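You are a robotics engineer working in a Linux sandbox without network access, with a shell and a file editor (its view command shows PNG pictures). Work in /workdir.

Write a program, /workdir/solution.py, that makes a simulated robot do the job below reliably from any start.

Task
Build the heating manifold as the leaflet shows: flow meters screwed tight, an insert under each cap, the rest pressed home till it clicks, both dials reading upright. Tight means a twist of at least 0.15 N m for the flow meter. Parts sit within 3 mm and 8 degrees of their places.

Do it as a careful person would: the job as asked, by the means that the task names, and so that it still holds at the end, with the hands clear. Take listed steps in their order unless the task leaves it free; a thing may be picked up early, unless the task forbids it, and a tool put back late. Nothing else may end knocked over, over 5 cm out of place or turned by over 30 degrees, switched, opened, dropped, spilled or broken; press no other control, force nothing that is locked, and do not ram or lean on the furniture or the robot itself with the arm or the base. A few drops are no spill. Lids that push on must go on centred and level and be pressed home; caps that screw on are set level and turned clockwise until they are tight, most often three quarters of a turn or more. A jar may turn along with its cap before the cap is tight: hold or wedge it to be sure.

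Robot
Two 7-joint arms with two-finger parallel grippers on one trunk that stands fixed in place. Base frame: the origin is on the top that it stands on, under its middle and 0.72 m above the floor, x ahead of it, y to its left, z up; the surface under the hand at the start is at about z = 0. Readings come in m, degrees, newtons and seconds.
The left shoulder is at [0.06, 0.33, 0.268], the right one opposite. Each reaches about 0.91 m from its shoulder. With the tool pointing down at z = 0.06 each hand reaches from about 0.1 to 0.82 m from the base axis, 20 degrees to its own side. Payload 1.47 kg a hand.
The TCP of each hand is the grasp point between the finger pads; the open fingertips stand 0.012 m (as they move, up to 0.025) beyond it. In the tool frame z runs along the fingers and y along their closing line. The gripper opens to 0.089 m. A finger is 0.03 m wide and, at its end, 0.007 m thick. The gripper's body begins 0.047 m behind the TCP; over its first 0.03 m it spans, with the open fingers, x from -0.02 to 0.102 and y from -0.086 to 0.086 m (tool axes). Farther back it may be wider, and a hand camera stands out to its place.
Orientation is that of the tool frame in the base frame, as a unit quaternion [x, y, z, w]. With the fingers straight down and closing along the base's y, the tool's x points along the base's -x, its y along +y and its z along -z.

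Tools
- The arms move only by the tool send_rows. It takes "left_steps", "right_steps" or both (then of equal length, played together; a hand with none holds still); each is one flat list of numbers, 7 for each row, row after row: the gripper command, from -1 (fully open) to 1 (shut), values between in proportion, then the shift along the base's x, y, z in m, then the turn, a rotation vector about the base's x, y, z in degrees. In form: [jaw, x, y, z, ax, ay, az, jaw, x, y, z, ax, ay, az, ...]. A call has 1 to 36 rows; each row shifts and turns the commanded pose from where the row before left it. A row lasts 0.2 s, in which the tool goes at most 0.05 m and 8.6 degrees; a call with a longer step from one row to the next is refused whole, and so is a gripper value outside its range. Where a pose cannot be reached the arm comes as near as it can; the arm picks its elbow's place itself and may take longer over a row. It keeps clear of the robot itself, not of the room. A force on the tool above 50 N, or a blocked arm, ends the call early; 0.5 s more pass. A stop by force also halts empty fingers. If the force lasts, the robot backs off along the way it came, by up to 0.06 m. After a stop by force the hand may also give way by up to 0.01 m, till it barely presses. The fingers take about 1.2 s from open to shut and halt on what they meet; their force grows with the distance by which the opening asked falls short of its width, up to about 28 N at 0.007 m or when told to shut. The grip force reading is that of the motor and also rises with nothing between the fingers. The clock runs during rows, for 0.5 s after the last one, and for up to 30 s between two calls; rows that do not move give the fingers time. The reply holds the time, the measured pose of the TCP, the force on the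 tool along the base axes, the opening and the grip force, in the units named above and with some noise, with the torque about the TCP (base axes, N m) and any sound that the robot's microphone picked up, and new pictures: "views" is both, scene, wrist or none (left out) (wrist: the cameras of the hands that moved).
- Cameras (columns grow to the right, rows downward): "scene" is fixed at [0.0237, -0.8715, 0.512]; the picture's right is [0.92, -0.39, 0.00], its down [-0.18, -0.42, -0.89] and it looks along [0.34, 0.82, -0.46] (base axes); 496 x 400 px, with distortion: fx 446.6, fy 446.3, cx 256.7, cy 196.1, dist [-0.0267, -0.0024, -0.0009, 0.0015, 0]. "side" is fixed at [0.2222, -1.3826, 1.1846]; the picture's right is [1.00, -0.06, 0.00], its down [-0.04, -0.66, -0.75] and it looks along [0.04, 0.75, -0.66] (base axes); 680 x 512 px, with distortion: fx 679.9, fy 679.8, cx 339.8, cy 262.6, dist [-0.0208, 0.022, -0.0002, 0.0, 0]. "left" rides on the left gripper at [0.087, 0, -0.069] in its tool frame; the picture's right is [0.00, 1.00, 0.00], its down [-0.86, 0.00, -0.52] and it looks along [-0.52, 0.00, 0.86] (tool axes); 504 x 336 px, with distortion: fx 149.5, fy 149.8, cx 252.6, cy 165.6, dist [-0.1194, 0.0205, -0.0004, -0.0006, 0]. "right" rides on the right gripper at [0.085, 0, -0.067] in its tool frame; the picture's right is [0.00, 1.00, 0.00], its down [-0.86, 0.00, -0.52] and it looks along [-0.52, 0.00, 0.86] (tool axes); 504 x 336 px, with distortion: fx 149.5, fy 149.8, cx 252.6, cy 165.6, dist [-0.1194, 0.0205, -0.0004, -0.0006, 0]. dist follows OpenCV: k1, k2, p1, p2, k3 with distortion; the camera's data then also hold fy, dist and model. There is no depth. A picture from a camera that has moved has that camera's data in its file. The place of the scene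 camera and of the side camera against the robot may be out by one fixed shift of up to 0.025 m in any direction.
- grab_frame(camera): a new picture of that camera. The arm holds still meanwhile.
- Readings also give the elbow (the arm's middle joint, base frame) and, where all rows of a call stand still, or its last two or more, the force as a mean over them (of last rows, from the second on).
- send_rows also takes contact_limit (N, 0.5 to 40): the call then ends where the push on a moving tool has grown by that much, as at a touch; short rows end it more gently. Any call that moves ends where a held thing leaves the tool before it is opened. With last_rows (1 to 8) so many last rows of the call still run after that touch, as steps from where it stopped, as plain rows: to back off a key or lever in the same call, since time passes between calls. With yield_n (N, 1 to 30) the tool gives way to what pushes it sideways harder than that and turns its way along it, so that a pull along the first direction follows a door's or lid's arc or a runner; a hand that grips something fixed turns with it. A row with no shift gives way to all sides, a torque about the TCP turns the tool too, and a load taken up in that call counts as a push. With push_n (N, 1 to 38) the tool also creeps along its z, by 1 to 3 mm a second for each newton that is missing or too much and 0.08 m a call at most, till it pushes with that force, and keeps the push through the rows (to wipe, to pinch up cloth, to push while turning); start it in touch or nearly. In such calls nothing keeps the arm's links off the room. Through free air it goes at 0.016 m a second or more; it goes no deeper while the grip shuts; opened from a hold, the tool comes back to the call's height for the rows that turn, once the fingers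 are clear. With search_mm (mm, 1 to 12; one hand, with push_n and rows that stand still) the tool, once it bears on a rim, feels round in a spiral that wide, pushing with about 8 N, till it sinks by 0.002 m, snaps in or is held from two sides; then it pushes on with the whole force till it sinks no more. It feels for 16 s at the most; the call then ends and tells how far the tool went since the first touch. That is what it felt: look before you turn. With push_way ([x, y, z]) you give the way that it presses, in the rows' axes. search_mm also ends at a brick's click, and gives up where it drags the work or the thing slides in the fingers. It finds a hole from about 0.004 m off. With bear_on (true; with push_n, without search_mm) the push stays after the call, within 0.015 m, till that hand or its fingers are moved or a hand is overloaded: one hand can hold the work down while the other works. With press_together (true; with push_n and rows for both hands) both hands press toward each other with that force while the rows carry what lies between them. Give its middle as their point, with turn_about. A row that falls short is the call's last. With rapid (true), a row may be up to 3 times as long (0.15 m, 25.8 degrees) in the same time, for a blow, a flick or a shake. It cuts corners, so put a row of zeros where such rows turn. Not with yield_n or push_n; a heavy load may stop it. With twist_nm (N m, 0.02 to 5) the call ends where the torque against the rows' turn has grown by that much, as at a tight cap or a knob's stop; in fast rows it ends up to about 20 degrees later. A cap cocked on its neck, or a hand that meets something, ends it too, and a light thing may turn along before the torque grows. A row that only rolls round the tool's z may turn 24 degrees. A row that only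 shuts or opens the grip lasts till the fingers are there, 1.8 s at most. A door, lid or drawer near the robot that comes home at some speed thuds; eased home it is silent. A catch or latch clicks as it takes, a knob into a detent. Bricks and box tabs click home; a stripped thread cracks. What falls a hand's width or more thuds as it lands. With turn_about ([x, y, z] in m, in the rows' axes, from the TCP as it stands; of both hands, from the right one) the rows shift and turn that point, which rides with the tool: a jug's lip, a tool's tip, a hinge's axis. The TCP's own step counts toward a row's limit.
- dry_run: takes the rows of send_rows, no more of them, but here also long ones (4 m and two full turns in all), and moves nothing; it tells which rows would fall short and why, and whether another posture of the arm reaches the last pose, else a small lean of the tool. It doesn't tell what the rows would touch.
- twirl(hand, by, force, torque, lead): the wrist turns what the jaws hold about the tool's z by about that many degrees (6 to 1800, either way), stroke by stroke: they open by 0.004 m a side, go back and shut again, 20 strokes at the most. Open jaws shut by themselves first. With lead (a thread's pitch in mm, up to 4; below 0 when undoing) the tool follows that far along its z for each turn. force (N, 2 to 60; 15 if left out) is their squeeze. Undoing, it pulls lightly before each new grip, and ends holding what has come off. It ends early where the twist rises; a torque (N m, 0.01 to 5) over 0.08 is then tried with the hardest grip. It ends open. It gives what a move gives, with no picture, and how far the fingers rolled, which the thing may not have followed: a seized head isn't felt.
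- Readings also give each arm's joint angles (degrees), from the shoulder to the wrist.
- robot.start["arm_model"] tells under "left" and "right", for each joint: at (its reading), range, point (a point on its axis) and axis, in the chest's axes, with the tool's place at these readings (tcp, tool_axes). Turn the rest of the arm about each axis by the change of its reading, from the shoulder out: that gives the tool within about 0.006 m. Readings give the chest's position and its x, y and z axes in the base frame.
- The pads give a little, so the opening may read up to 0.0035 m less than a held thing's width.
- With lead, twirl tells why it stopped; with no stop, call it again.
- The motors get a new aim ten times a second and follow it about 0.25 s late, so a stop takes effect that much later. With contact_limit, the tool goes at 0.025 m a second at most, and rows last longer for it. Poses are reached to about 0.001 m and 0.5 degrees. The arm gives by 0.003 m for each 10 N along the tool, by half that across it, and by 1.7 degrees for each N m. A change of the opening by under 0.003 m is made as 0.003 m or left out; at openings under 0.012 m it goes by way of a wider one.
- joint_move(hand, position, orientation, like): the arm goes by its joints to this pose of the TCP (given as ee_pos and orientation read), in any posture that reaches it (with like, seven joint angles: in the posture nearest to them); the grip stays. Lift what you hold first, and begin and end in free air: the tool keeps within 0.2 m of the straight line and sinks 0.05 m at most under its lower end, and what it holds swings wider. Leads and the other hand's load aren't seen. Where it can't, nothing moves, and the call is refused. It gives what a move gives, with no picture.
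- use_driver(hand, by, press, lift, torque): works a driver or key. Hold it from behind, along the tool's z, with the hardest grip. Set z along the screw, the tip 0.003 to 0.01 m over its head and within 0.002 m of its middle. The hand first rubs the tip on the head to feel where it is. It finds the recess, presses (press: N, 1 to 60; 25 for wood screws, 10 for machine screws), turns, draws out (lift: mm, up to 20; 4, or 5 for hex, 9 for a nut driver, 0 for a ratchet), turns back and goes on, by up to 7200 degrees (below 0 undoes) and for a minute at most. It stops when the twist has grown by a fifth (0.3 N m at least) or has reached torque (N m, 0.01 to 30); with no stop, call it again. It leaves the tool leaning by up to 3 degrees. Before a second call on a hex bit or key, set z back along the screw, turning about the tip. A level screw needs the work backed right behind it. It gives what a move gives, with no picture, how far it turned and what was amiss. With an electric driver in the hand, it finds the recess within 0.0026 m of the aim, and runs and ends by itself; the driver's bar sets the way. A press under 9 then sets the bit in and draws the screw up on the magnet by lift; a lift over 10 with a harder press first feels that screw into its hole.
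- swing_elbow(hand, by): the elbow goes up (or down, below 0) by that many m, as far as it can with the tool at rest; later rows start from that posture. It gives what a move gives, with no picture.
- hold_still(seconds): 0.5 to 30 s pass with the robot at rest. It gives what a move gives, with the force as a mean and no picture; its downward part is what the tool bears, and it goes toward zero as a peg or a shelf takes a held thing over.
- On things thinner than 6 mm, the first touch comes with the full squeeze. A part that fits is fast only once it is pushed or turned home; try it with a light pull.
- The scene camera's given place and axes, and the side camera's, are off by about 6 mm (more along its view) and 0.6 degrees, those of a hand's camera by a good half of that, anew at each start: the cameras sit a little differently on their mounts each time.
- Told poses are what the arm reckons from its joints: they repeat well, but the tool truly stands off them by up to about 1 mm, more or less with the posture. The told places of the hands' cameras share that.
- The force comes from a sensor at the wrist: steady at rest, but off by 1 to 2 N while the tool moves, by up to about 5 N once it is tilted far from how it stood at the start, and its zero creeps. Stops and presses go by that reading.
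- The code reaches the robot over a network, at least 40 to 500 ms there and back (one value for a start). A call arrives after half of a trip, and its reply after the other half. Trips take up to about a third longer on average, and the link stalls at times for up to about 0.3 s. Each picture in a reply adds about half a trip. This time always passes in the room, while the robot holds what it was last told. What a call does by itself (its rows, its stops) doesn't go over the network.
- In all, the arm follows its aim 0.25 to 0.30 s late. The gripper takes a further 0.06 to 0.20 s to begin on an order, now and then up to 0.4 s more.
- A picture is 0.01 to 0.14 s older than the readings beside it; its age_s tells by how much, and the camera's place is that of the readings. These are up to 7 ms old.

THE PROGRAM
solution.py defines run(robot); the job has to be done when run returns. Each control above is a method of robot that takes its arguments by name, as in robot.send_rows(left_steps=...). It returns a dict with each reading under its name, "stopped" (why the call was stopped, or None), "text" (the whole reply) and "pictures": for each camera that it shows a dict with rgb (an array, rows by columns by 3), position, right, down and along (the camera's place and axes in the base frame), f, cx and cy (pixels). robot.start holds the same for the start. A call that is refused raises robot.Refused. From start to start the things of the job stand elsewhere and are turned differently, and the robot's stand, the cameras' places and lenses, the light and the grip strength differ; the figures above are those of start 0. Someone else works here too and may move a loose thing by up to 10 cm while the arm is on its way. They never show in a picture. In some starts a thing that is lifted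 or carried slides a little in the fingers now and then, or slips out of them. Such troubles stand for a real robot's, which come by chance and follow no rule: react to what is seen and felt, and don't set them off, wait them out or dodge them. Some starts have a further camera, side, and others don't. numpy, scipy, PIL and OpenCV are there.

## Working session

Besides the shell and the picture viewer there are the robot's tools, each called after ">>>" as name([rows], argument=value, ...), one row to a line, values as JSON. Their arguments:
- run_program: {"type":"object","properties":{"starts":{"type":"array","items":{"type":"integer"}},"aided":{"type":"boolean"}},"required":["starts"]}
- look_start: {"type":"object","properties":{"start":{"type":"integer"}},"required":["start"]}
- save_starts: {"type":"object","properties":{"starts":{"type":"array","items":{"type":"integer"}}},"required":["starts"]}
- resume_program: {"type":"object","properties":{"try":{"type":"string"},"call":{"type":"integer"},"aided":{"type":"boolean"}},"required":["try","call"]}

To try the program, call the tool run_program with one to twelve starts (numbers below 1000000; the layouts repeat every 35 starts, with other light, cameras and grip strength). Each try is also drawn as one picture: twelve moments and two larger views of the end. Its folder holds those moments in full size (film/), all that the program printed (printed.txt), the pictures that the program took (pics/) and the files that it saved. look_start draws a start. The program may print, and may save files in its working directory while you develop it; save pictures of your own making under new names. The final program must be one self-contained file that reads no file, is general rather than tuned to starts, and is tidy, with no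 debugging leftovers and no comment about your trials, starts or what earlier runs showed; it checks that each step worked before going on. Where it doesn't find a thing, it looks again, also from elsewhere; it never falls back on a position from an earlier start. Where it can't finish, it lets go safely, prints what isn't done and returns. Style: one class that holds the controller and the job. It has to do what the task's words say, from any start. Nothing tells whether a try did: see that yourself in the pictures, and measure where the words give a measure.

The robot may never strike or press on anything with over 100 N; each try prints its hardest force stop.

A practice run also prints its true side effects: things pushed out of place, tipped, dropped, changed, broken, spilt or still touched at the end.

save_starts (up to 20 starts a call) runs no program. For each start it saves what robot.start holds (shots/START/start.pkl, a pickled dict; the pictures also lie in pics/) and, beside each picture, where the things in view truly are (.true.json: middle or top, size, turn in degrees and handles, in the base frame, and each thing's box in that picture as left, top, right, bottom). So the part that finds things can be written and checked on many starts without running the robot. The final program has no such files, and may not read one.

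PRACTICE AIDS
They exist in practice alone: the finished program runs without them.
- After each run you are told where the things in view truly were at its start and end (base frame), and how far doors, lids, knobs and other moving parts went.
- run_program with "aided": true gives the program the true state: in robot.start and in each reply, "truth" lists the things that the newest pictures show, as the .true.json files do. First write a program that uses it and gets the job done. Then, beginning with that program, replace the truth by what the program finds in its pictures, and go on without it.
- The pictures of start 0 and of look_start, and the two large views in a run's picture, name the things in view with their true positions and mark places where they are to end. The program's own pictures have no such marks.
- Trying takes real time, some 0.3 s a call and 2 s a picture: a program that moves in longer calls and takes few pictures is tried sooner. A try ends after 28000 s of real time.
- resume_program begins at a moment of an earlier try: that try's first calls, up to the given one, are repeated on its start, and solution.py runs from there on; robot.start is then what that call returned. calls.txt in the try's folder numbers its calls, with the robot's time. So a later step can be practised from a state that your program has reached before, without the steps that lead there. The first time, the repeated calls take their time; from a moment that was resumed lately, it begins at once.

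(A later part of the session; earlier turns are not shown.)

```bash
cd /workdir/src; wc -l *.py; cat a_head.py
```

```text
   229 a_head.py
   298 b_arm.py
   128 c_see.py
   113 d_fit.py
    31 dev.py
    18 dr.py
   162 e_find.py
   163 e_stray.py
     4 ed.py
   588 f_job.py
    13 fake.py
    44 hv.py
    17 mkset.py
    13 t1.py
    21 t2.py
    19 t3.py
    26 t4.py
    16 t5.py
    52 t6.py
    17 t7.py
     7 t8.py
    21 t_arm.py
    22 t_blue.py
    17 t_cal.py
    28 t_cal2.py
    16 t_cal3.py
    12 t_col.py
    24 t_dbg.py
    19 t_det.py
     8 t_dr.py
    23 t_err.py
     7 t_ev.py
    16 t_fit.py
     8 t_fp.py
    12 t_gone.py
     9 t_head.py
    16 t_hull.py
    14 t_ins.py
    10 t_low.py
     8 t_mk.py
    16 t_near.py
    18 t_off.py
     9 t_ov.py
     8 t_pic.py
    26 t_plan.py
     7 t_raw.py
    25 t_res.py
    35 t_scene.py
    26 t_self.py
    11 t_show.py
    31 t_st.py
    27 t_sv.py
    41 t_syn.py
    14 t_way.py
    20 y_log.py
    36 z_drop.py
    12 z_hull.py
     4 z_run.py
    20 z_slip.py
    28 z_survey.py
    14 z_test.py
  2697 total
"""Builds the heating manifold: finds the parts with the hand cameras and fits them in the leaflet's order.

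Lengths are in m and angles in degrees. A pose is a 4 x 4 matrix in the base frame.
"""
import heapq
import re  #D
from functools import partial
from itertools import product
from types import SimpleNamespace as Record

import cv2
import numpy as np
from scipy.spatial.transform import Rotation

# The arms, as they stand with all joints at zero, measured from the shoulder. The left one mirrors the right one.
MIRROR = {'right': 1, 'left': -1}
SHOULDER = np.array([0.06, -0.33, 0.268])
PIVOTS = np.array([(0, 0, 0), (0, 0, 0), (0, 0, 0.293), (0.0525, 0, 0.293), (-0.025, 0, 0.6355), (-0.025, 0, 0.6355),
                   (-0.101, 0, 0.7)])
TOOL_POINT = np.array([-0.101, 0, 0.8807])
LOWEST = np.array([-168, -110, -168, 28, -166, -88, -166])
HIGHEST = np.array([168, 110, 168, 175, 166, 170, 166])
PARKED = np.array([0, -20, 0, 60, 0, 140, 0.0])
LINKS = [  # joints before the link, its two ends, its radius
    (2, (0, 0.06, 0), (0, 0, 0.17), 0.052), (3, (0, 0, 0.17), (0.0525, -0.015, 0.293), 0.05),
    (4, (0.0525, -0.06, 0.293), (-0.025, 0, 0.45), 0.05), (5, (-0.025, 0, 0.45), (-0.025, -0.065, 0.6355), 0.043),
    (6, (-0.025, 0, 0.6355), (-0.101, -0.015, 0.6355), 0.044), (6, (-0.101, 0, 0.62), (-0.101, 0, 0.74), 0.042)]
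BASES = [(0.06, y, 0, 0, 0, radius, top) for y in (-0.33, 0.33) for radius, top in ((0.066, 0.03), (0.056, 0.32))]
TRUNK = [(0, 0, 0, 0, 0, 0.07, 0.1), (-0.03, 0, 0, 0.03, 0, 0.035, 1.0)]
BODY = [(x, y, z, radius) for xs, half, count, z, radius in (  # balls that cover the gripper's body and its camera
    ((-0.011, 0.011), 0.037, 5, -0.055, 0.013), ((0,), 0.027, 4, -0.074, 0.027), ((0,), 0.022, 3, -0.098, 0.032),
    ((0,), 0.017, 2, -0.125, 0.038), ((0,), 0, 1, -0.155, 0.048), ((-0.042,), 0.018, 3, -0.093, 0.02),
    ((0.055,), 0, 1, -0.107, 0.014), ((0.087,), 0.004, 2, -0.082, 0.021))
    for x in xs for y in np.linspace(-half, half, count)]
FULL_OPENING, FINGER_HALF, FINGER_BALLS = 0.0888, 0.015, 126
GIVE = np.array([0.00015, 0.00015, 0.0003])  # m for each N, along the tool's axes

# The manifold, from its middle on the bench: bars at x = +-BAR, everything else along y.
BAR = 0.065
PORTS = (-0.0825, -0.0275, 0.0275, 0.0825)
VENT_SOCKET, DIAL_SOCKET, SPINDLE = -0.145, 0.145, 0.2075
LEAFLET_LEAN, LEAFLET_HALF, LEAFLET_HEIGHT = 30, 0.21, 0.27

# The parts, with heights from their own foot. rest: the foot as laid out; seat: the foot when fitted; mouth: the foot
# where it first meets its place; catch: how far above its seat it stops under a light push; tilts: how it can lie.
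KINDS = {'flow meter': Record(rest=0.012, seat=0.065, mouth=0.077, catch=0.0047, tilts=(0, 90)),
         'valve insert': Record(rest=0.006, seat=0.0655, mouth=0.083, catch=0.0, tilts=(0, 78, 126)),
         'cap': Record(rest=0.0, seat=0.075, mouth=0.1, catch=0.001, tilts=(0, 90, 180)),
         'air vent': Record(rest=0.014, seat=0.0655, mouth=0.077, catch=0.001, tilts=(0, 90)),
         'thermometer': Record(rest=0.006, seat=0.065, mouth=0.085, catch=0.001, tilts=(0, 54, 90, 180)),
         'handle': Record(rest=0.0, seat=0.071, mouth=0.082, catch=0.001, tilts=(0, 90, 180))}

# How each is gripped. width: between the jaws; tip and top: the band that the fingers take; lean: how far the tool may
# lean; yaws: how it may be turned; offsets: where the part's axis may lie along the fingers' width.
ALL_ROUND, OFFSETS = range(0, 360, 15), (0, -0.005, 0.005, -0.009, 0.009)
GRIPS = {'flow meter': Record(width=0.027, tip=0.0185, top=0.0345, lean=0, yaws=ALL_ROUND, offsets=OFFSETS),
         'valve insert': Record(width=0.022, tip=0.0205, top=0.029, lean=15, yaws=ALL_ROUND, offsets=OFFSETS),
         'cap': Record(width=0.035, tip=0.008, top=0.029, lean=45, yaws=ALL_ROUND, offsets=OFFSETS),
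         'air vent': Record(width=0.029, tip=0.024, top=0.047, lean=30, yaws=ALL_ROUND, offsets=OFFSETS),
         'thermometer': Record(width=0.04, tip=0.022, top=0.034, lean=15, yaws=ALL_ROUND, offsets=OFFSETS),
         'handle': Record(width=0.016, tip=0.003, top=0.0155, lean=30, yaws=(-90, 90), offsets=OFFSETS)}
# Shallow grips that only serve to lay a hemmed-in handle aside: across the ends of its blade, and on half of the blade.
BLADE_GRIPS = [Record(width=0.054, tip=0.011, top=0.019, lean=30, yaws=(0, 180), offsets=OFFSETS),
               Record(width=0.007, tip=0.011, top=0.019, lean=0, yaws=(-90, 90), offsets=(-0.027, 0.027, -0.034, 0.034))]
KEYED = ('thermometer', 'handle')  # these have to point the right way
CLICKING = ('cap', 'air vent', 'thermometer', 'handle')
BLOCK_TOP = 0.024
HEMMED_IN = 150  # the cost of a grasp from which on it is worth laying the part aside first
SEARCH_SPOTS = [(-0.04, 0.38), (-0.14, 0.27), (0.09, 0.3), (-0.1, 0.46), (0.07, 0.46), (-0.15, 0.1), (0, 0.1), (-0.15, -0.1),
                (0, -0.1), (0.12, 0), (-0.1, -0.35), (0.07, -0.35), (0, 0.58), (0, -0.52)]
DIAL_MARKS = np.array([  # the hub, the figures and the needle: angle from the dial's top, radius, darkness
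    (0, 0, 1.0), (0, 0.009, 1.0), (-67.5, 0.009, 1.0), (-135, 0.009, 1.0), (135, 0.009, 0.7), (180, 0.011, 1.2),
    (67.5, 0.003, 0.5), (67.5, 0.006, 0.6), (67.5, 0.009, 1.2), (67.5, 0.012, 0.5)])
TIGHT = 0.3  # N m
THREAD_PITCH, THREAD_TURN = 1.5, 1080  # mm a turn, and the turn from the thread's start to its end

# How much of red, green and blue tells a colour from what lies around it.
TINT = {'brass': (1.0, 0.0, -1.0), 'gilt': (-0.3, 1.3, -1.0), 'gold': (-0.3, 1.3, -1.0), 'red': (1.0, -1.4, 0.0),
        'blue': (-0.8, -0.2, 1.0), 'black': (-0.33, -0.33, -0.33), 'white': (0.0, 0.0, 1.0), 'grey': (0.0, 0.0, 0.5)}
HUES = {'red': 1, 'blue': 2, 'gilt': 3, 'gold': 3, 'brass': 3, 'grey': 4, 'white': 4, 'black': 5}
FREE_ROWS = 262
CELL, BENCH_CELL = 0.002, 0.005
UP = np.array([0.0, 0.0, 1.0])


class ManifoldBuilder:
    """The controller of both arms and the job that they do."""

    def __init__(self, robot):
        self.robot = robot
        self.state = dict(robot.start)
        self.jaw = {hand: 1 - 2 * min(self.state[hand + '_gripper_width'] / FULL_OPENING, 1) for hand in MIRROR}
        self.mount = {hand: np.zeros(6) for hand in MIRROR}
        self.trail = {hand: [] for hand in MIRROR}
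        self.dice = np.random.default_rng(0)
        self.active = None
        self.held = None
        self.fallen = None
        self.manifold = None
        self.parts = []
        self.jobs = self.list_jobs()
        self.bench_x, self.bench_y = np.arange(0, 0.8, BENCH_CELL), np.arange(-1.0, 1.2, BENCH_CELL)
        self.bench = np.zeros((len(self.bench_x), len(self.bench_y)), bool)
        self.leaflet = None
        self.left_edge = 1.2
        self.cells_x, self.cells_y = np.arange(0.02, 0.62, CELL), np.arange(-1.0, 1.1, CELL)
        self.wood = np.zeros((len(self.cells_x), len(self.cells_y)), np.uint8)
        self.blocks = []
        self.clicked = False
        self.first_views = {hand: self.make_view(hand, robot.start['pictures'][hand]) for hand in MIRROR}

    def list_jobs(self):
        """The jobs in the leaflet's order, with their seats as seen from the manifold."""
        places = [('flow meter', 'red', BAR, y) for y in PORTS]
        places += [(kind, colour, -BAR, y) for kind, colour in (('valve insert', None), ('cap', 'blue')) for y in PORTS]
        places += [('air vent', None, x, VENT_SOCKET) for x in (BAR, -BAR)]
        places += [(kind, colour, x, y) for kind, y in (('thermometer', DIAL_SOCKET), ('handle', SPINDLE))
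                   for colour, x in (('red', BAR), ('blue', -BAR))]
        jobs = []
        for kind, colour, x, y in places:
            data = KINDS[kind]
            name = f"{kind} on the {'far' if x > 0 else 'near'} bar" + (f', port {PORTS.index(y) + 1}' if y in PORTS else '')
            jobs.append(Record(name=name, kind=kind, colour=colour, seat=self.pose(x, y, data.seat), catch=data.catch,
                               travel=data.mouth - data.seat, after=jobs[-len(PORTS)] if kind == 'cap' else None,
                               tilt=0, turns=(0,) if kind in KEYED else None, fitting=True, placed=False, done=False, failures=[]))
        return jobs

    # ---------------------------------------------------------------- geometry

    @staticmethod
    def turn(axis, angle):
        """Rotation matrices about one of the three axes."""
        angle = np.radians(np.asarray(angle, float))
        i, j = (axis + 1) % 3, (axis + 2) % 3
        matrix = np.zeros(angle.shape + (3, 3))
        matrix[..., axis, axis] = 1
        matrix[..., i, i] = matrix[..., j, j] = np.cos(angle)
        matrix[..., j, i] = np.sin(angle)
        matrix[..., i, j] = -np.sin(angle)
        return matrix

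    def pose(self, x=0.0, y=0.0, z=0.0, yaw=0.0, pitch=0.0):
        matrix = np.eye(4)
        matrix[:3, :3] = self.turn(2, yaw) @ self.turn(1, pitch)
        matrix[:3, 3] = x, y, z
        return matrix

    @staticmethod
    def shifted(pose, by):
        pose = pose.copy()
        pose[:3, 3] += by
        return pose

    @staticmethod
    def apply(pose, points):
        return np.asarray(points, float) @ pose[:3, :3].T + pose[:3, 3]

    @staticmethod
    def yaw(pose):
        return np.degrees(np.arctan2(-pose[0, 1], pose[1, 1]))

    @staticmethod
    def pitch(pose):
        return np.degrees(np.arctan2(-pose[2, 0], pose[2, 2]))

    @staticmethod
    def difference(first, last):
        """The shift and the rotation vector that lead from one pose to another."""
        return last[:3, 3] - first[:3, 3], Rotation.from_matrix(last[:3, :3] @ first[:3, :3].T).as_rotvec(degrees=True)

    def alike(self, first, last, distance, angle):
        shift, twist = self.difference(first, last)
        return np.linalg.norm(shift) < distance and np.linalg.norm(twist) < angle

    @staticmethod
    def disc(colour, radius, low, high, x=0.0, y=0.0, traced=True):
        """A convex piece of a thing: an upright cylinder."""
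        a = np.linspace(0, 2 * np.pi, 32, endpoint=False)
        ring = np.c_[x + radius * np.cos(a), y + radius * np.sin(a)]
        points = np.r_[np.c_[ring, np.full(32, low)], np.c_[ring, np.full(32, high)]]
        return Record(colour=colour, traced=traced, points=points, column=(x, y, 0, 0, radius, high))

    @staticmethod
    def box(colour, xs, ys, zs, traced=True):
        """A convex piece of a thing: a box between these limits."""
        points = np.array([(x, y, z) for x in xs for y in ys for z in zs], float)
        return Record(colour=colour, traced=traced, points=points,
                      column=(np.mean(xs), np.mean(ys), np.ptp(xs) / 2, np.ptp(ys) / 2, 0, max(zs)))

    def shape(self, kind, colour=None):
        """The pieces of a part, the main one first. The traced ones give the outline that the cameras follow."""
        disc, box, rest = self.disc, self.box, partial(self.disc, traced=False)
        if kind == 'flow meter':
            return [disc('red', 0.0135, 0.0185, 0.0345), rest('grey', 0.0065, 0.0345, 0.064),
                    rest('gilt', 0.0115, 0.012, 0.0185), rest('gilt', 0.0065, 0, 0.012)]
        if kind == 'valve insert':
            return [disc('gilt', 0.0105, 0.018, 0.0288), disc('gold', 0.0105, 0.0288, 0.029),
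                    rest('grey', 0.002, 0.029, 0.035), rest('gilt', 0.007, 0, 0.018)]
        if kind == 'cap':
            return [disc('blue', 0.0175, 0, 0.029), rest('black', 0.013, 0, 0.0001)]
        if kind == 'air vent':
            return [rest('grey', 0.014, 0.014, 0.047), disc('grey', 0.014, 0.047, 0.0475),
                    disc('black', 0.0047, 0.048, 0.056), rest('grey', 0.0055, 0, 0.014)]
        if kind == 'thermometer':
            return [disc(colour, 0.02, 0.02, 0.034), disc('white', 0.017, 0.034, 0.0342), rest('grey', 0.005, 0, 0.02)]
        return [box(colour, (-0.0035, 0.0035), (-0.027, 0.027), (0.008, 0.019)),
                box(colour, (-0.0075, 0.0075), (-0.009, 0.009), (0, 0.0155)),
                box('black', (-0.0017, 0.0017), (-0.003, 0.003), (0, 0.0001), False)]

    def brass_shape(self):
        """The brass ports and spindles of the manifold."""
        pieces = []
        for y in PORTS:
            pieces += [self.disc('brass', 0.0135, 0.063, 0.0764, BAR, y), self.disc('brass', 0.017, 0.063, 0.075, -BAR, y),
                       self.disc('brass', 0.0135, 0.075, 0.0824, -BAR, y)]
        return pieces + [self.box('brass', (x - 0.0025, x + 0.0025), (SPINDLE - 0.004, SPINDLE + 0.004), (0.072, 0.082))
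                         for x in (-BAR, BAR)]

    def steel_shape(self):
        """The bars of the manifold, their sockets and the straps that they stand on."""
        pieces = [self.box('grey', (-0.11, 0.11), (y - 0.012, y + 0.012), (0, 0.008)) for y in (-0.11, 0.11)]
        for x in (-BAR, BAR):
            pieces += [self.box('grey', (x - 0.017, x + 0.017), (-0.17, 0.18), (0.029, 0.063)),
                       self.box('grey', (x - 0.014, x + 0.014), (-0.178, -0.17), (0.032, 0.06)),
                       self.box('grey', (x - 0.021, x + 0.021), (0.175, 0.24), (0.026, 0.066)),
                       self.disc('grey', 0.011, 0.063, 0.077, x, VENT_SOCKET),
                       self.disc('grey', 0.0105, 0.063, 0.085, x, DIAL_SOCKET)]
        return pieces
```

```bash
cd /workdir/src; cat b_arm.py
```

```text
    # ---------------------------------------------------------------- the arms' model

    def frames(self, hand, joints):
        """The frames of the links, and last of the tool, for each row of joint angles."""
        joints = np.atleast_2d(joints)
        side = MIRROR[hand]
        frame = np.tile(self.pose(*(SHOULDER * (1, side, 1))), (len(joints), 1, 1))
        frames = [frame]
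        for i, pivot in enumerate(PIVOTS):
            step = np.tile(np.eye(4), (len(joints), 1, 1))
            step[:, :3, :3] = self.turn(1, joints[:, i]) if i % 2 else self.turn(2, side * joints[:, i])
            step[:, :3, 3] = pivot - step[:, :3, :3] @ pivot
            frame = frame @ step
            frames.append(frame)
        return frames + [frame @ self.pose(*TOOL_POINT, yaw=180)]

    def postures(self, hand, pose):
        """All postures that reach a pose, sampled along the last joint, and how awkward each one is."""
        side = MIRROR[hand]
        q7 = np.repeat(np.arange(-165, 165.1, 1.5), 4)
        wrist_way, shoulder_way = np.tile([1, 1, -1, -1], len(q7) // 4), np.tile([1, -1], len(q7) // 2)
        upper, fore = PIVOTS[3], PIVOTS[4] - PIVOTS[3]
        flange = pose[:3, :3] @ self.turn(2, 180 - side * q7)
        span = pose[:3, 3] - flange @ (TOOL_POINT - PIVOTS[5]) - SHOULDER * (1, side, 1)
        with np.errstate(invalid='ignore'):
            bend = ((span ** 2).sum(1) - upper @ upper - fore @ fore) / np.sqrt(4 * (upper @ upper) * (fore @ fore))
            q4 = np.degrees(np.arccos(bend) + np.arctan2(upper[0], upper[2]) - np.arctan2(fore[0], fore[2]))
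            in_fore = self.turn(1, -q4) @ upper + fore
            in_flange = np.einsum('ni,nij->nj', span, flange)
            q6 = np.degrees(np.arctan2(-in_flange[:, 0], in_flange[:, 2])
                            + wrist_way * np.arccos(in_fore[:, 2] / np.hypot(in_flange[:, 0], in_flange[:, 2])))
            wrist = flange @ self.turn(1, -q6)
            in_wrist = np.einsum('ni,nij->nj', span, wrist) * np.sign(in_fore[:, :1])
            q5 = np.degrees(np.arctan2(-in_wrist[:, 1], in_wrist[:, 0]))
            arm = wrist @ self.turn(2, -q5) @ self.turn(1, -q4)
            q2 = shoulder_way * np.degrees(np.arccos(arm[:, 2, 2]))
        q1 = np.degrees(np.arctan2(shoulder_way * arm[:, 1, 2], shoulder_way * arm[:, 0, 2]))
        q3 = np.degrees(np.arctan2(shoulder_way * arm[:, 2, 1], -shoulder_way * arm[:, 2, 0]))
        lean = np.degrees(np.abs(np.arcsin(arm[:, 2, 1])))
        # With the elbow in an upright plane, the first and the third joint share one turn: the first takes it all.
        upright = lean < 1.5
        q1 = np.where(upright, (q1 + q3 + 180) % 360 - 180, q1)
        q2 = np.where(upright, q2 * np.cos(np.radians(q3)), q2)
        q3 = np.where(upright, 0, q3)
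        joints = np.c_[side * q1, q2, side * q3, q4, side * q5, (q6 + 180) % 360 - 180, q7]
        spare = np.minimum(joints - LOWEST, HIGHEST - joints)
        cost = lean + 0.3 * np.abs(q3) + 0.2 * np.abs(q5) + np.maximum(10 - spare, 0).sum(1)
        good = np.all(spare > 0, axis=1) & (lean < 40) & (np.abs(q1) < 150)
        return joints[good], cost[good]

    def posture_near(self, hand, pose, like):
        joints, cost = self.postures(hand, pose)
        return joints[np.argmin(np.abs(joints - like).sum(1) + cost)] if len(joints) else None

    def arm_balls(self, hand, joints):
        """Balls that cover the links, as x, y, z and radius, for each row of joint angles."""
        frames = self.frames(hand, joints)
        balls = []
        for index, first, last, radius in LINKS:
            local = np.linspace(first, last, 4) * (1, MIRROR[hand], 1)
            centres = local @ frames[index][:, :3, :3].transpose(0, 2, 1) + frames[index][:, None, :3, 3]
            balls.append(np.concatenate([centres, np.full(centres.shape[:2] + (1,), radius)], 2))
        return np.concatenate(balls, 1)

    @staticmethod
    def fingertip(width):
        """How far the fingertips stand beyond the TCP at an opening."""
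        return 0.0255 - 0.013 * (width / FULL_OPENING) ** 3

    def tool_balls(self, width):
        """Balls that cover the fingers, the gripper, its camera and what it holds, in the tool's frame."""
        tip = self.fingertip(width)
        profile = [(0, 0), (0.0075, 0), (0.0075, 0.009), (0, 0.018), (0.0115, 0.018), (0.0115, 0.029), (0.017, 0.04),
                   (0.027, 0.052), (0.037, 0.064)]
        balls = [(x, side * (width / 2 + out), tip - back, 0.0005 + 0.05 * back)
                 for x in np.linspace(-FINGER_HALF, FINGER_HALF, 7) for side in (-1, 1) for out, back in profile]
        return np.array(balls + [(0, side * (width / 2 + 0.036), tip - 0.074, 0.012) for side in (-1, 1)] + BODY)

    def moved_balls(self, pose, balls):
        return np.c_[self.apply(pose, balls[:, :3]), balls[:, 3]]

    def part_balls(self, part, pose):
        points = np.concatenate([piece.points[::max(1, len(piece.points) // 16)] for piece in part.shape])
        return np.c_[self.apply(pose, points), np.zeros(len(points))]

    # ---------------------------------------------------------------- the room's model

    def columns(self, shape, pose):
        """Upright columns that hold a thing: x, y, yaw, two half widths, the corners' radius and the top."""
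        if pose[2, 2] < 0.98:
            points = self.apply(pose, np.concatenate([piece.points for piece in shape]))
            (x, y), size, yaw = cv2.minAreaRect((1000 * points[:, :2]).astype(np.float32))
            return [(x / 1000, y / 1000, yaw, size[0] / 2000, size[1] / 2000, 0, points[:, 2].max())]
        return [(*self.apply(pose, (x, y, 0))[:2], self.yaw(pose), a, b, radius, top + pose[2, 3])
                for x, y, a, b, radius, top in (piece.column for piece in shape)]

    def room(self, hand, without=None):
        """What this hand has to keep clear of."""
        columns = TRUNK + self.blocks
        if self.manifold is not None:
            columns += self.columns(self.steel_shape() + self.brass_shape(), self.manifold)
        for part in self.parts:
            if part is not without and part is not self.held:
                columns += self.columns(part.shape, part.pose)
        other = self.other(hand)
        joints = self.joints(other) if self.active is None else PARKED
        tool = self.moved_balls(self.frames(other, joints)[-1][0], self.tool_balls(FULL_OPENING)[::7])
        return Record(columns=np.array(columns), balls=np.r_[self.arm_balls(other, joints)[0], tool])

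    @staticmethod
    def column_gaps(columns, points):
        """The gap from each point (rows) to each column."""
        x, y, z = points.T[:, :, None]
        cx, cy, yaw, a, b, corner, top = columns.T
        cos, sin = np.cos(np.radians(yaw)), np.sin(np.radians(yaw))
        aside = np.hypot(np.maximum(np.abs((x - cx) * cos + (y - cy) * sin) - a, 0),
                         np.maximum(np.abs((y - cy) * cos - (x - cx) * sin) - b, 0)) - corner
        above = z - top
        return np.where((aside > 0) & (above > 0), np.hypot(aside, above), np.maximum(aside, above))

    def leaflet_gaps(self, points):
        """The gap from each point to the leaflet, which leans back from its lower edge."""
        if self.leaflet is None:
            return np.ones(len(points))
        x, y, z = self.apply(np.linalg.inv(self.leaflet), points).T
        lean = np.radians(LEAFLET_LEAN)
        sides = np.array([z * np.sin(lean) - x * np.cos(lean), np.abs(y) - LEAFLET_HALF, z - LEAFLET_HEIGHT])
        return np.linalg.norm(np.maximum(sides, 0), axis=0) + np.minimum(sides.max(0), 0) - 0.004 - 0.03 * z

    def gaps(self, room, balls, bases=True):
        """The gap from each ball (rows) to each thing in the room."""
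        balls = balls.reshape(-1, 4)
        x, y, z, radius = balls.T[:, :, None]
        things = self.column_gaps(np.r_[room.columns, BASES] if bases else room.columns, balls[:, :3])
        ox, oy, oz, size = room.balls.T
        other_arm = (np.sqrt((x - ox) ** 2 + (y - oy) ** 2 + (z - oz) ** 2) - size).min(1, keepdims=True) - 0.015
        return np.c_[things, z, self.left_edge - y, self.leaflet_gaps(balls[:, :3]), other_arm] - radius

    def carried_balls(self, hand):
        balls = self.tool_balls(self.opening(hand))
        if self.held is not None and hand == self.active:
            balls = np.r_[balls, self.part_balls(self.held, self.held.hold)]
        return balls

    def clearance(self, hand, joints, room, tool):
        """The least gap between the room and an arm, for each row of joint angles."""
        poses = self.frames(hand, joints)[-1]
        arm = self.arm_balls(hand, joints)
        gripper = np.array([self.moved_balls(pose, tool) for pose in poses])
        return np.min([self.gaps(room, balls, bases).reshape(len(poses), -1).min(1)
                       for balls, bases in ((arm[:, :12], False), (arm[:, 12:], True), (gripper, True))], axis=0)

    # ---------------------------------------------------------------- moving

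    @staticmethod
    def other(hand):
        return 'left' if hand == 'right' else 'right'

    def joints(self, hand):
        return np.array(self.state[hand + '_joint angles'], float)

    def opening(self, hand):
        return self.state[hand + '_gripper_width']

    def force(self, hand):
        return np.array(self.state[hand + '_wrist_force'], float)

    def tool(self, hand):
        pose = self.pose(*self.state[hand + '_ee_pos'])
        pose[:3, :3] = Rotation.from_quat(self.state[hand + '_orientation']).as_matrix()
        return pose

    def call(self, control, **arguments):
        """Runs one of the robot's controls and keeps its readings."""
        reply = getattr(self.robot, control)(**arguments)
        self.state.update(reply)
        self.clicked |= any(sound in str(reply.get('heard')) for sound in ('snap', 'click'))
        self.debug(control, arguments, reply)  #D
        return reply

    def rows(self, hand, steps, **options):
        flat = [float(value) for step in steps for value in (self.jaw[hand], *step)]
        return self.call('send_rows', **{hand + '_steps': flat}, **options)

    def set_jaws(self, hand, width):
        jaw = float(np.clip(1 - 2 * width / FULL_OPENING, -1, 1))
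        if jaw != self.jaw[hand]:
            self.jaw[hand] = jaw
            self.rows(hand, np.zeros((1, 6)))

    def glide(self, hand, poses, step=0.025, exact=False, **options):
        """Takes the tool in straight lines through poses near by, and tells whether it got to the last one."""
        steps, now = [], self.tool(hand)
        for pose in poses:
            shift, twist = self.difference(now, pose)
            count = int(np.ceil(max(np.linalg.norm(shift) / step, np.linalg.norm(twist) / 4, 1)))
            steps += [np.r_[shift, twist] / count] * count
            now = pose
        for first in range(0, len(steps), 36):
            if self.rows(hand, steps[first:first + 36], **options)['stopped']:
                return False
        if exact and not self.alike(self.tool(hand), now, 0.0008, 0.8):
            return self.glide(hand, [now], step, **options)
        return self.alike(self.tool(hand), now, 0.003, 2)

    def bear(self, hand, force, idle):
        """Steps the tool so that it presses straight down with this force; idle is the reading with no touch."""
        axes = self.tool(hand)[:3, :3]
        step = -axes @ (GIVE * ((force * UP - self.force(hand) + idle) @ axes))
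        self.rows(hand, [np.r_[step / 2, 0, 0, 0]] * 2 + [np.zeros(6)] * 2)

    def way_is_free(self, hand, first, last, room, tool, margin):
        """Whether the joints can run evenly from one posture to another."""
        path = np.linspace(first, last, int(np.clip(np.abs(last - first).max() / 3, 8, 40)))
        points = self.frames(hand, path)[-1][:, :3, 3]
        stray = np.linalg.norm(points - np.linspace(points[0], points[-1], len(points)), axis=1)
        if stray.max() > 0.18 or points[:, 2].min() < min(points[0, 2], points[-1, 2]) - 0.04:
            return False
        gaps = self.clearance(hand, path, room, tool)
        away = np.minimum(np.linalg.norm(points - points[0], axis=1), np.linalg.norm(points - points[-1], axis=1))
        needed = np.minimum(min(gaps[0], gaps[-1], 0.01) - 0.002 + 8 * margin * away, margin)
        return bool(np.all(gaps > needed) and gaps.min() > min(gaps[0] - 0.002, 0))

    def waypoints(self, hand, start, goal):
        """Postures that a way may lead through: raised ones, ones with the elbow opened, and the last ones visited."""
        nodes = [(start + goal) / 2 - (0, by, 0, 0, 0, -by, 0) for by in (15, 35)]
        for joints in (start, goal):
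            pose = self.frames(hand, joints)[-1][0]
            nodes += [self.posture_near(hand, self.shifted(pose, lift * UP), joints) for lift in (0.06, 0.13)]
            nodes += [joints - (0, by, 0, 0, 0, -by, 0) for by in (12, 30)]
            nodes += [np.r_[joints[0] + joints[2], -25, 0, elbow, joints[4], wrist, joints[6]]
                      for elbow, wrist in ((60, 60), (115, 85))]
        return [PARKED] + self.trail[hand][-3:] + [joints for joints in nodes if joints is not None]

    @staticmethod
    def first_leg(nodes, is_free):
        """Where the shortest way from node 0 to node 1 leads first; None where there is no way."""
        queue, done = [(0.0, [0])], set()
        while queue:
            cost, way = heapq.heappop(queue)
            if way[-1] in done or len(way) > 1 and not is_free(*way[-2:]):
                continue
            if way[-1] == 1:
                return way[1]
            done.add(way[-1])
            for i in set(range(len(nodes))) - done:
                first, last = nodes[way[-1]], nodes[i]
                # The wrist can't turn over while the elbow is folded.
                folded = max(first[3], last[3], 140) - 140 if abs(first[4] - last[4]) > 45 else 0
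                heapq.heappush(queue, (cost + 40 + np.linalg.norm(last - first) + 20 * folded, way + [i]))
        return None

    def travel(self, hand, goal, pose=None):
        """Takes an arm through free air to a posture, and tells whether it got there."""
        room, tool = self.room(hand), self.carried_balls(hand)
        tool = np.r_[tool[:FINGER_BALLS:3], tool[FINGER_BALLS:]]
        nodes, checked, tried, margins = [self.joints(hand), goal], {}, [], [0.025, 0.025, 0.015, 0.008]

        def is_free(i, j):
            key = (nodes[i].tobytes(), j, margins[0])
            if key not in checked:
                checked[key] = self.way_is_free(hand, nodes[i], nodes[j], room, tool, margins[0])
            return checked[key] and not any(j == to and (j > 1 or np.array_equal(start, nodes[i])) for start, to in tried)

        def add(postures):
            postures = np.clip(postures, LOWEST + 2, HIGHEST - 2)
            nodes.extend(postures[self.clearance(hand, postures, room, tool) > 0.003])

        add(self.waypoints(hand, *nodes))
        while margins and len(tried) < 16 and sum(to == 1 for _, to in tried) < 3:
            to = self.first_leg(nodes, is_free)
            if to is None:
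                margins.pop(0)
                add(np.repeat([nodes[0], goal, (nodes[0] + goal) / 2], 10, 0)
                    + self.dice.normal((0, -10, 0, 0, 0, 10, 0), (15, 12, 5, 15, 15, 20, 25), (30, 7)))
                continue
            tried.append((nodes[0], to))
            aim = pose if to == 1 and pose is not None else self.frames(hand, nodes[to])[-1][0]
            try:
                reply = self.call('joint_move', hand=hand, position=aim[:3, 3].tolist(), like=nodes[to].tolist(),
                                  orientation=Rotation.from_matrix(aim[:3, :3]).as_quat().tolist())
            except self.robot.Refused:
                self.log('REFUSED', nodes[0], nodes[to])  #D
                continue
            self.trail[hand].append(nodes[0])
            if reply['stopped'] or to == 1:
                return not reply['stopped']
            nodes[0] = self.joints(hand)
        self.log('NO WAY', hand, self.joints(hand), goal)  #D
        return False

    def take_over(self, hand):
        """Parks the other arm, so that this one has the bench to itself."""
        other = self.other(hand)
        if np.abs(self.joints(other) - PARKED).max() > 25 and not self.travel(other, PARKED):
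            raise RuntimeError(f'the {other} arm found no way to its parking place')
        self.active = hand
```

```bash
cd /workdir/src; cat c_see.py d_fit.py
```

```text
    # ---------------------------------------------------------------- cameras

    def make_view(self, hand, picture):
        """A hand camera's picture, balanced on the gripper's grey body, with its camera's data."""
        rgb = picture['rgb'].astype(np.float32)
        grey = np.median(rgb[-30:-5, 190:320].reshape(-1, 3), axis=0)
        gain = grey.mean() / grey
        rgb = np.minimum(rgb * gain, 255 * gain.min())
        view = Record(hand=hand, rgb=cv2.GaussianBlur(rgb, (0, 0), 0.6), tool=self.tool(hand), width=self.opening(hand),
                      position=np.array(picture['position'], float),
                      axes=np.array([picture[key] for key in ('right', 'down', 'along')], float),
                      focal=np.array([picture['f'], picture.get('fy', picture['f'])]),
                      centre=np.array([picture['cx'], picture['cy']]), dist=np.array(picture['dist'], float))
        view.free = self.finger_mask(view)
        return view

    def take_view(self, hand):
        reply = self.robot.grab_frame(camera=hand)
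        self.truth = reply.get('truth')  #D
        self.log('view', hand)  #D
        return self.make_view(hand, reply['pictures'][hand])

    def camera(self, view):
        """The true place and axes of a view's camera."""
        error = self.mount[view.hand]
        return view.position + error[:3] @ view.axes, cv2.Rodrigues(error[3:])[0] @ view.axes

    def project(self, view, points):
        origin, axes = self.camera(view)
        seen = (np.asarray(points) - origin) @ axes.T
        depth = np.maximum(seen[..., 2], 0.2 * np.linalg.norm(seen, axis=-1))
        x, y = seen[..., 0] / depth, seen[..., 1] / depth
        k1, k2, p1, p2, k3 = view.dist
        r2 = x * x + y * y
        gain = 1 + r2 * (k1 + r2 * (k2 + r2 * k3))
        bent = [x * gain + 2 * p1 * x * y + p2 * (r2 + 2 * x * x), y * gain + p1 * (r2 + 2 * y * y) + 2 * p2 * x * y]
        return np.stack(bent, -1) * view.focal + view.centre

    def sample(self, view, image, points):
        """An image's values where these points of the room show in it; zero outside."""
        at = self.project(view, points).astype(np.float32)
        return cv2.remap(image, at[..., 0], at[..., 1], cv2.INTER_LINEAR)

    @staticmethod
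    def plane(xs, ys, z):
        return np.stack(np.meshgrid(xs, ys, [z], indexing='ij'), -1)[:, :, 0]

    @staticmethod
    def bench_mask(view):
        red, green, blue = cv2.split(cv2.GaussianBlur(view.rgb, (0, 0), 1.0))
        mask = ((green > 1.06 * np.maximum(red, blue)) & (green > 25)).astype(np.float32)
        return cv2.morphologyEx(mask, cv2.MORPH_OPEN, np.ones((5, 5), np.uint8)) * view.free

    def note_bench(self, view):
        """Adds the green bench that a view shows to the map; the wall and the leaflet stand where it ends."""
        self.bench |= self.sample(view, self.bench_mask(view), self.plane(self.bench_x, self.bench_y, 0)) > 0.5
        self.left_edge = self.bench_y[self.bench.sum(0) > 15].max(initial=0.47)
        around = self.plane(np.arange(-18, 19) * BENCH_CELL, np.arange(-46, 47) * BENCH_CELL, 0)
        within = (self.bench_x > 0.4) & (self.bench_x < 0.65)
        astray = 0 if self.manifold is None else 2 * np.maximum(np.abs(self.bench_y - self.manifold[1, 3]) - 0.1, 0)
        best = 0.3
        for yaw in range(-16, 17, 2):
            x, y, _ = np.moveaxis(around @ self.turn(2, yaw), -1, 0)
            front, behind = ((np.abs(y) < LEAFLET_HALF) & (np.abs(x - middle) < 0.015) for middle in (-0.015, 0.015))
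            score = cv2.filter2D(self.bench.astype(np.float32), -1, front / front.sum() - 2 * behind / behind.sum())
            score = score[within] - astray
            i, j = np.unravel_index(score.argmax(), score.shape)
            if score[i, j] > best:
                best, self.leaflet = score[i, j], self.pose(self.bench_x[within][i], self.bench_y[j], 0, yaw)

    def spot_manifold(self, views):
        """The rough pose of the manifold: where the two rows of brass ports show best."""
        cell = 0.003
        xs, ys = np.arange(0.1, 0.6, cell), np.arange(-0.6, 0.7, cell)
        radius = np.hypot(*np.mgrid[-10:11, -10:11]) * cell
        inner, outer = radius < 0.014, (radius > 0.018) & (radius < 0.026)
        kernel = (inner / inner.sum() - outer / outer.sum()).astype(np.float32)
        spots = 0
        for view in views:
            red, green, blue = cv2.split(view.rgb)
            brass = np.clip((np.minimum(red, 1.3 * green) - blue) / (view.rgb.max(2) + 15), 0, 1)
            brass[FREE_ROWS:] = 0
            spots = np.maximum(spots, cv2.filter2D(self.sample(view, brass, self.plane(xs, ys, 0.07)), -1, kernel))
        best, pose = 0, None
        for yaw in range(-15, 16):
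            shifts = self.apply(self.pose(yaw=yaw), [(x, y, 0) for x in (-BAR, BAR) for y in PORTS]) / cell
            score = np.mean([cv2.warpAffine(spots, np.float32([[1, 0, -dy], [0, 1, -dx]]), spots.shape[::-1])
                             for dx, dy, _ in shifts], axis=0)
            i, j = np.unravel_index(score.argmax(), score.shape)
            if score[i, j] > best:
                best, pose = score[i, j], self.pose(xs[i], ys[j], 0, yaw)
        return pose

    def viewpoints(self, hand, spot, height):
        """Poses and postures from which a hand's camera looks down on a spot, the handiest first."""
        room, tool = self.room(hand), self.carried_balls(hand)
        found = []
        for yaw in range(0, 360, 30):
            point = spot[:2] + 0.02 * self.turn(2, yaw)[:2, 0]
            point[0] = np.clip(point[0], 0.18, 0.45)
            for side, nearest, farthest in ((-MIRROR[hand], 0.22, 2), (MIRROR[hand], 0.28, 0.62)):
                base = SHOULDER[:2] * (1, side)
                reach = np.linalg.norm(point - base)
                point = base + (point - base) * np.clip(reach, nearest, farthest) / reach
            pose = self.pose(*point, height, yaw, 180)
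            joints, cost = self.postures(hand, pose)
            if not len(joints):
                continue
            joints = joints[cost.argmin()]
            behind = (spot[:2] - point) @ pose[:2, 0]
            off = np.linalg.norm(spot[:2] - point) + 2 * max(-0.04 - behind, 0)
            if self.clearance(hand, joints, room, tool)[0] > 0.025:
                effort = cost.min() + 0.1 * np.linalg.norm(joints - self.joints(hand))
                found.append(Record(pose=pose, joints=joints, yaw=yaw, off=off, cost=effort + 400 * off))
        return sorted(found, key=lambda option: option.cost)

    def look_at(self, hand, spot, height=0.2, unlike=()):
        """A view of a spot from above, turned away from the given earlier views."""
        self.take_over(hand)
        options = self.viewpoints(hand, np.asarray(spot), height)
        for option in options:
            apart = [abs((option.yaw - self.yaw(view.tool) + 180) % 360 - 180) for view in unlike]
            option.cost += 2 * max(90 - min(apart, default=90), 0)
        for option in sorted(options, key=lambda option: option.cost)[:4]:
            if self.travel(hand, option.joints, option.pose):
                return self.take_view(hand)
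        return None

    # ---------------------------------------------------------------- fitting outlines

    def finger_mask(self, view):
        """The pixels that the gripper leaves free."""
        free = np.ones(view.rgb.shape[:2], np.uint8)
        points = self.tool_balls(view.width)[:FINGER_BALLS, :3]
        for side in (-1, 1):
            finger = points[side * points[:, 1] > 0]
            for piece in (finger[finger[:, 2] > -0.02], finger[finger[:, 2] < -0.01]):
                at = self.project(view, self.apply(view.tool, piece))
                cv2.fillConvexPoly(free, cv2.convexHull(at.round().astype(np.int32)), 0)
        free[FREE_ROWS:] = free[:3] = 0
        free[:, :20] = free[:, -20:] = 0
        return cv2.erode(free, np.ones((5, 5), np.uint8))

    def in_sight(self, view, points, cover):
        """Which points show in a view: clear of the gripper, and not behind the given columns."""
        column, row = self.project(view, points).round().astype(int).T
        clear = view.free[np.clip(row, 0, view.free.shape[0] - 1), np.clip(column, 0, view.free.shape[1] - 1)] > 0
        if cover is None or not len(points):
            return clear
        rays = self.camera(view)[0] - points
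        rays /= np.linalg.norm(rays, axis=1, keepdims=True)
        along = points[:, None] + rays[:, None] * np.arange(0.006, 0.13, 0.008)[:, None]
        near = cover[np.linalg.norm(cover[:, :2] - points[0, :2], axis=1) < 0.15 + cover[:, 3:5].max(1)]
        return clear & np.all(self.column_gaps(near, along.reshape(-1, 3)).reshape(len(points), -1) > 0.001, axis=1)

    def outline(self, view, shape, pose, cover=None):
        """Points on the visible outline of each coloured piece, with their pixels and outward directions."""
        origin = self.camera(view)[0]
        hulls = []
        for piece in shape:
            points = self.apply(pose, piece.points)
            at = self.project(view, points)
            corners = cv2.convexHull(at.astype(np.float32), returnPoints=False).ravel()
            side = np.roll(at[corners], -1, 0) - at[corners]
            length = np.linalg.norm(side, axis=1) + 1e-9
            hulls.append(Record(piece=piece, points=piece.points[corners], at=at[corners], length=length,
                                out=side[:, ::-1] * (1, -1) / length[:, None], far=np.linalg.norm(points.mean(0) - origin)))
        found = []
        for hull in hulls:
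            if not hull.piece.traced:
                continue
            run = np.r_[0, np.cumsum(hull.length)]
            steps = np.linspace(0, run[-1], int(np.clip(run[-1] / 2, 12, 60)), endpoint=False) + 0.3
            k = np.minimum(np.searchsorted(run, steps, 'right') - 1, len(hull.length) - 1)
            share = ((steps - run[k]) / hull.length[k])[:, None]
            points = hull.points[k] * (1 - share) + np.roll(hull.points, -1, 0)[k] * share
            at = self.project(view, self.apply(pose, points))
            keep = self.in_sight(view, self.apply(pose, points), cover)
            for other in hulls:
                merged = other.piece.traced and other.piece.colour == hull.piece.colour
                if keep.any() and other is not hull and (merged or other.far < hull.far):
                    keep &= ((at[:, None] - other.at) * other.out).sum(2).max(1) > 0.7
            if keep.any():
                found.append((hull.piece.colour, points[keep], at[keep], hull.out[k][keep]))
        return found

    def edges(self, view, shape, pose, reach, cover):
        """For each outline point, the colour's edge next to it. Rows: the point, the edge, its direction, its weight."""
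        steps = np.arange(-reach - 1, reach + 1.01, 0.5)
        rows = [np.zeros((0, 8))]
        for colour, points, at, out in self.outline(view, shape, pose, cover):
            line = (at[:, None] + out[:, None] * steps[:, None]).astype(np.float32)
            rgb = cv2.remap(view.rgb, line[..., 0], line[..., 1], cv2.INTER_LINEAR, borderMode=cv2.BORDER_REPLICATE)
            level = rgb.max(2) + 15
            by_hue = colour == 'gilt' or reach > 2 and colour in ('brass', 'red', 'blue')
            value = rgb @ TINT[colour] - 1.5 * (colour == 'grey') * np.ptp(rgb, axis=2)
            value *= 100 / (level if by_hue else level.mean(1, keepdims=True))
            fall = value[:, :-4] - value[:, 4:]
            k = np.clip(fall.argmax(1), 1, fall.shape[1] - 2)
            before, peak, after = (fall[np.arange(len(k)), k + d] for d in (-1, 0, 1))
            shift = steps[k + 2] + 0.25 * np.clip((after - before) / (2 * peak - before - after + 1e-6), -1, 1)
            weight = (peak >= np.maximum(before, after)) * (peak > 5) * np.clip(peak / 15, 0, 1)
            rows.append(np.c_[points, at + out * shift[:, None], out, weight])
        return np.concatenate(rows)

    def fit(self, views, shape, pose_of, spread, cover=None, reaches=(4, 3, 2, 1.5, 1.5), trust=0.3):
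        """Fits the numbers that pose_of takes, each from zero, to the views.

        Returns them, the share of the outline that lies on an edge, and the count of outline points.
        """
        def misfit(numbers):
            pose = pose_of(numbers)
            return np.concatenate([((self.project(view, self.apply(pose, rows[:, :3])) - rows[:, 3:5]) * rows[:, 5:7]).sum(1)
                                   for view, rows in zip(views, found)])

        scaled = np.zeros(len(spread))
        for reach in reaches:
            found = [self.edges(view, shape, pose_of(scaled * spread), reach, cover) for view in views]
            weight = np.concatenate(found)[:, 7]
            for _ in range(3):
                off = misfit(scaled * spread)
                slopes = np.array([misfit((scaled + 0.01 * unit) * spread) - off for unit in np.eye(len(spread))]) / 0.01
                weighted = slopes * weight ** 2 / (1 + (3 * off / reach) ** 2)
                scaled -= np.linalg.solve(weighted @ slopes.T + trust * np.eye(len(spread)), weighted @ off + trust * scaled)
        on_edge = (np.abs(misfit(scaled * spread)) < 1.0) & (weight > 0)
        return scaled * spread, on_edge.sum() / max(len(on_edge), 1), len(on_edge)

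    def calibrate(self, views):
        """Fits the manifold's pose and the cameras' mounts together, to views of the empty ports; gives the fit's share."""
        rough = self.manifold

        def pose_of(numbers):
            self.mount = {'right': numbers[3:9], 'left': numbers[9:]}
            return rough @ self.pose(*numbers[:2], 0, numbers[2])

        spread = np.r_[0.01, 0.01, 2.0, np.tile([0.003, 0.003, 0.006, 0.007, 0.007, 0.007], 2)]
        numbers, share, count = self.fit(views, self.brass_shape(), pose_of, spread, None, (9, 7, 5, 3, 2, 1.5, 1.5), 10)
        self.manifold = pose_of(numbers)
        self.log('calibrated', share, count, self.manifold[:2, 3], self.yaw(self.manifold), self.mount)  #D
        return share
```

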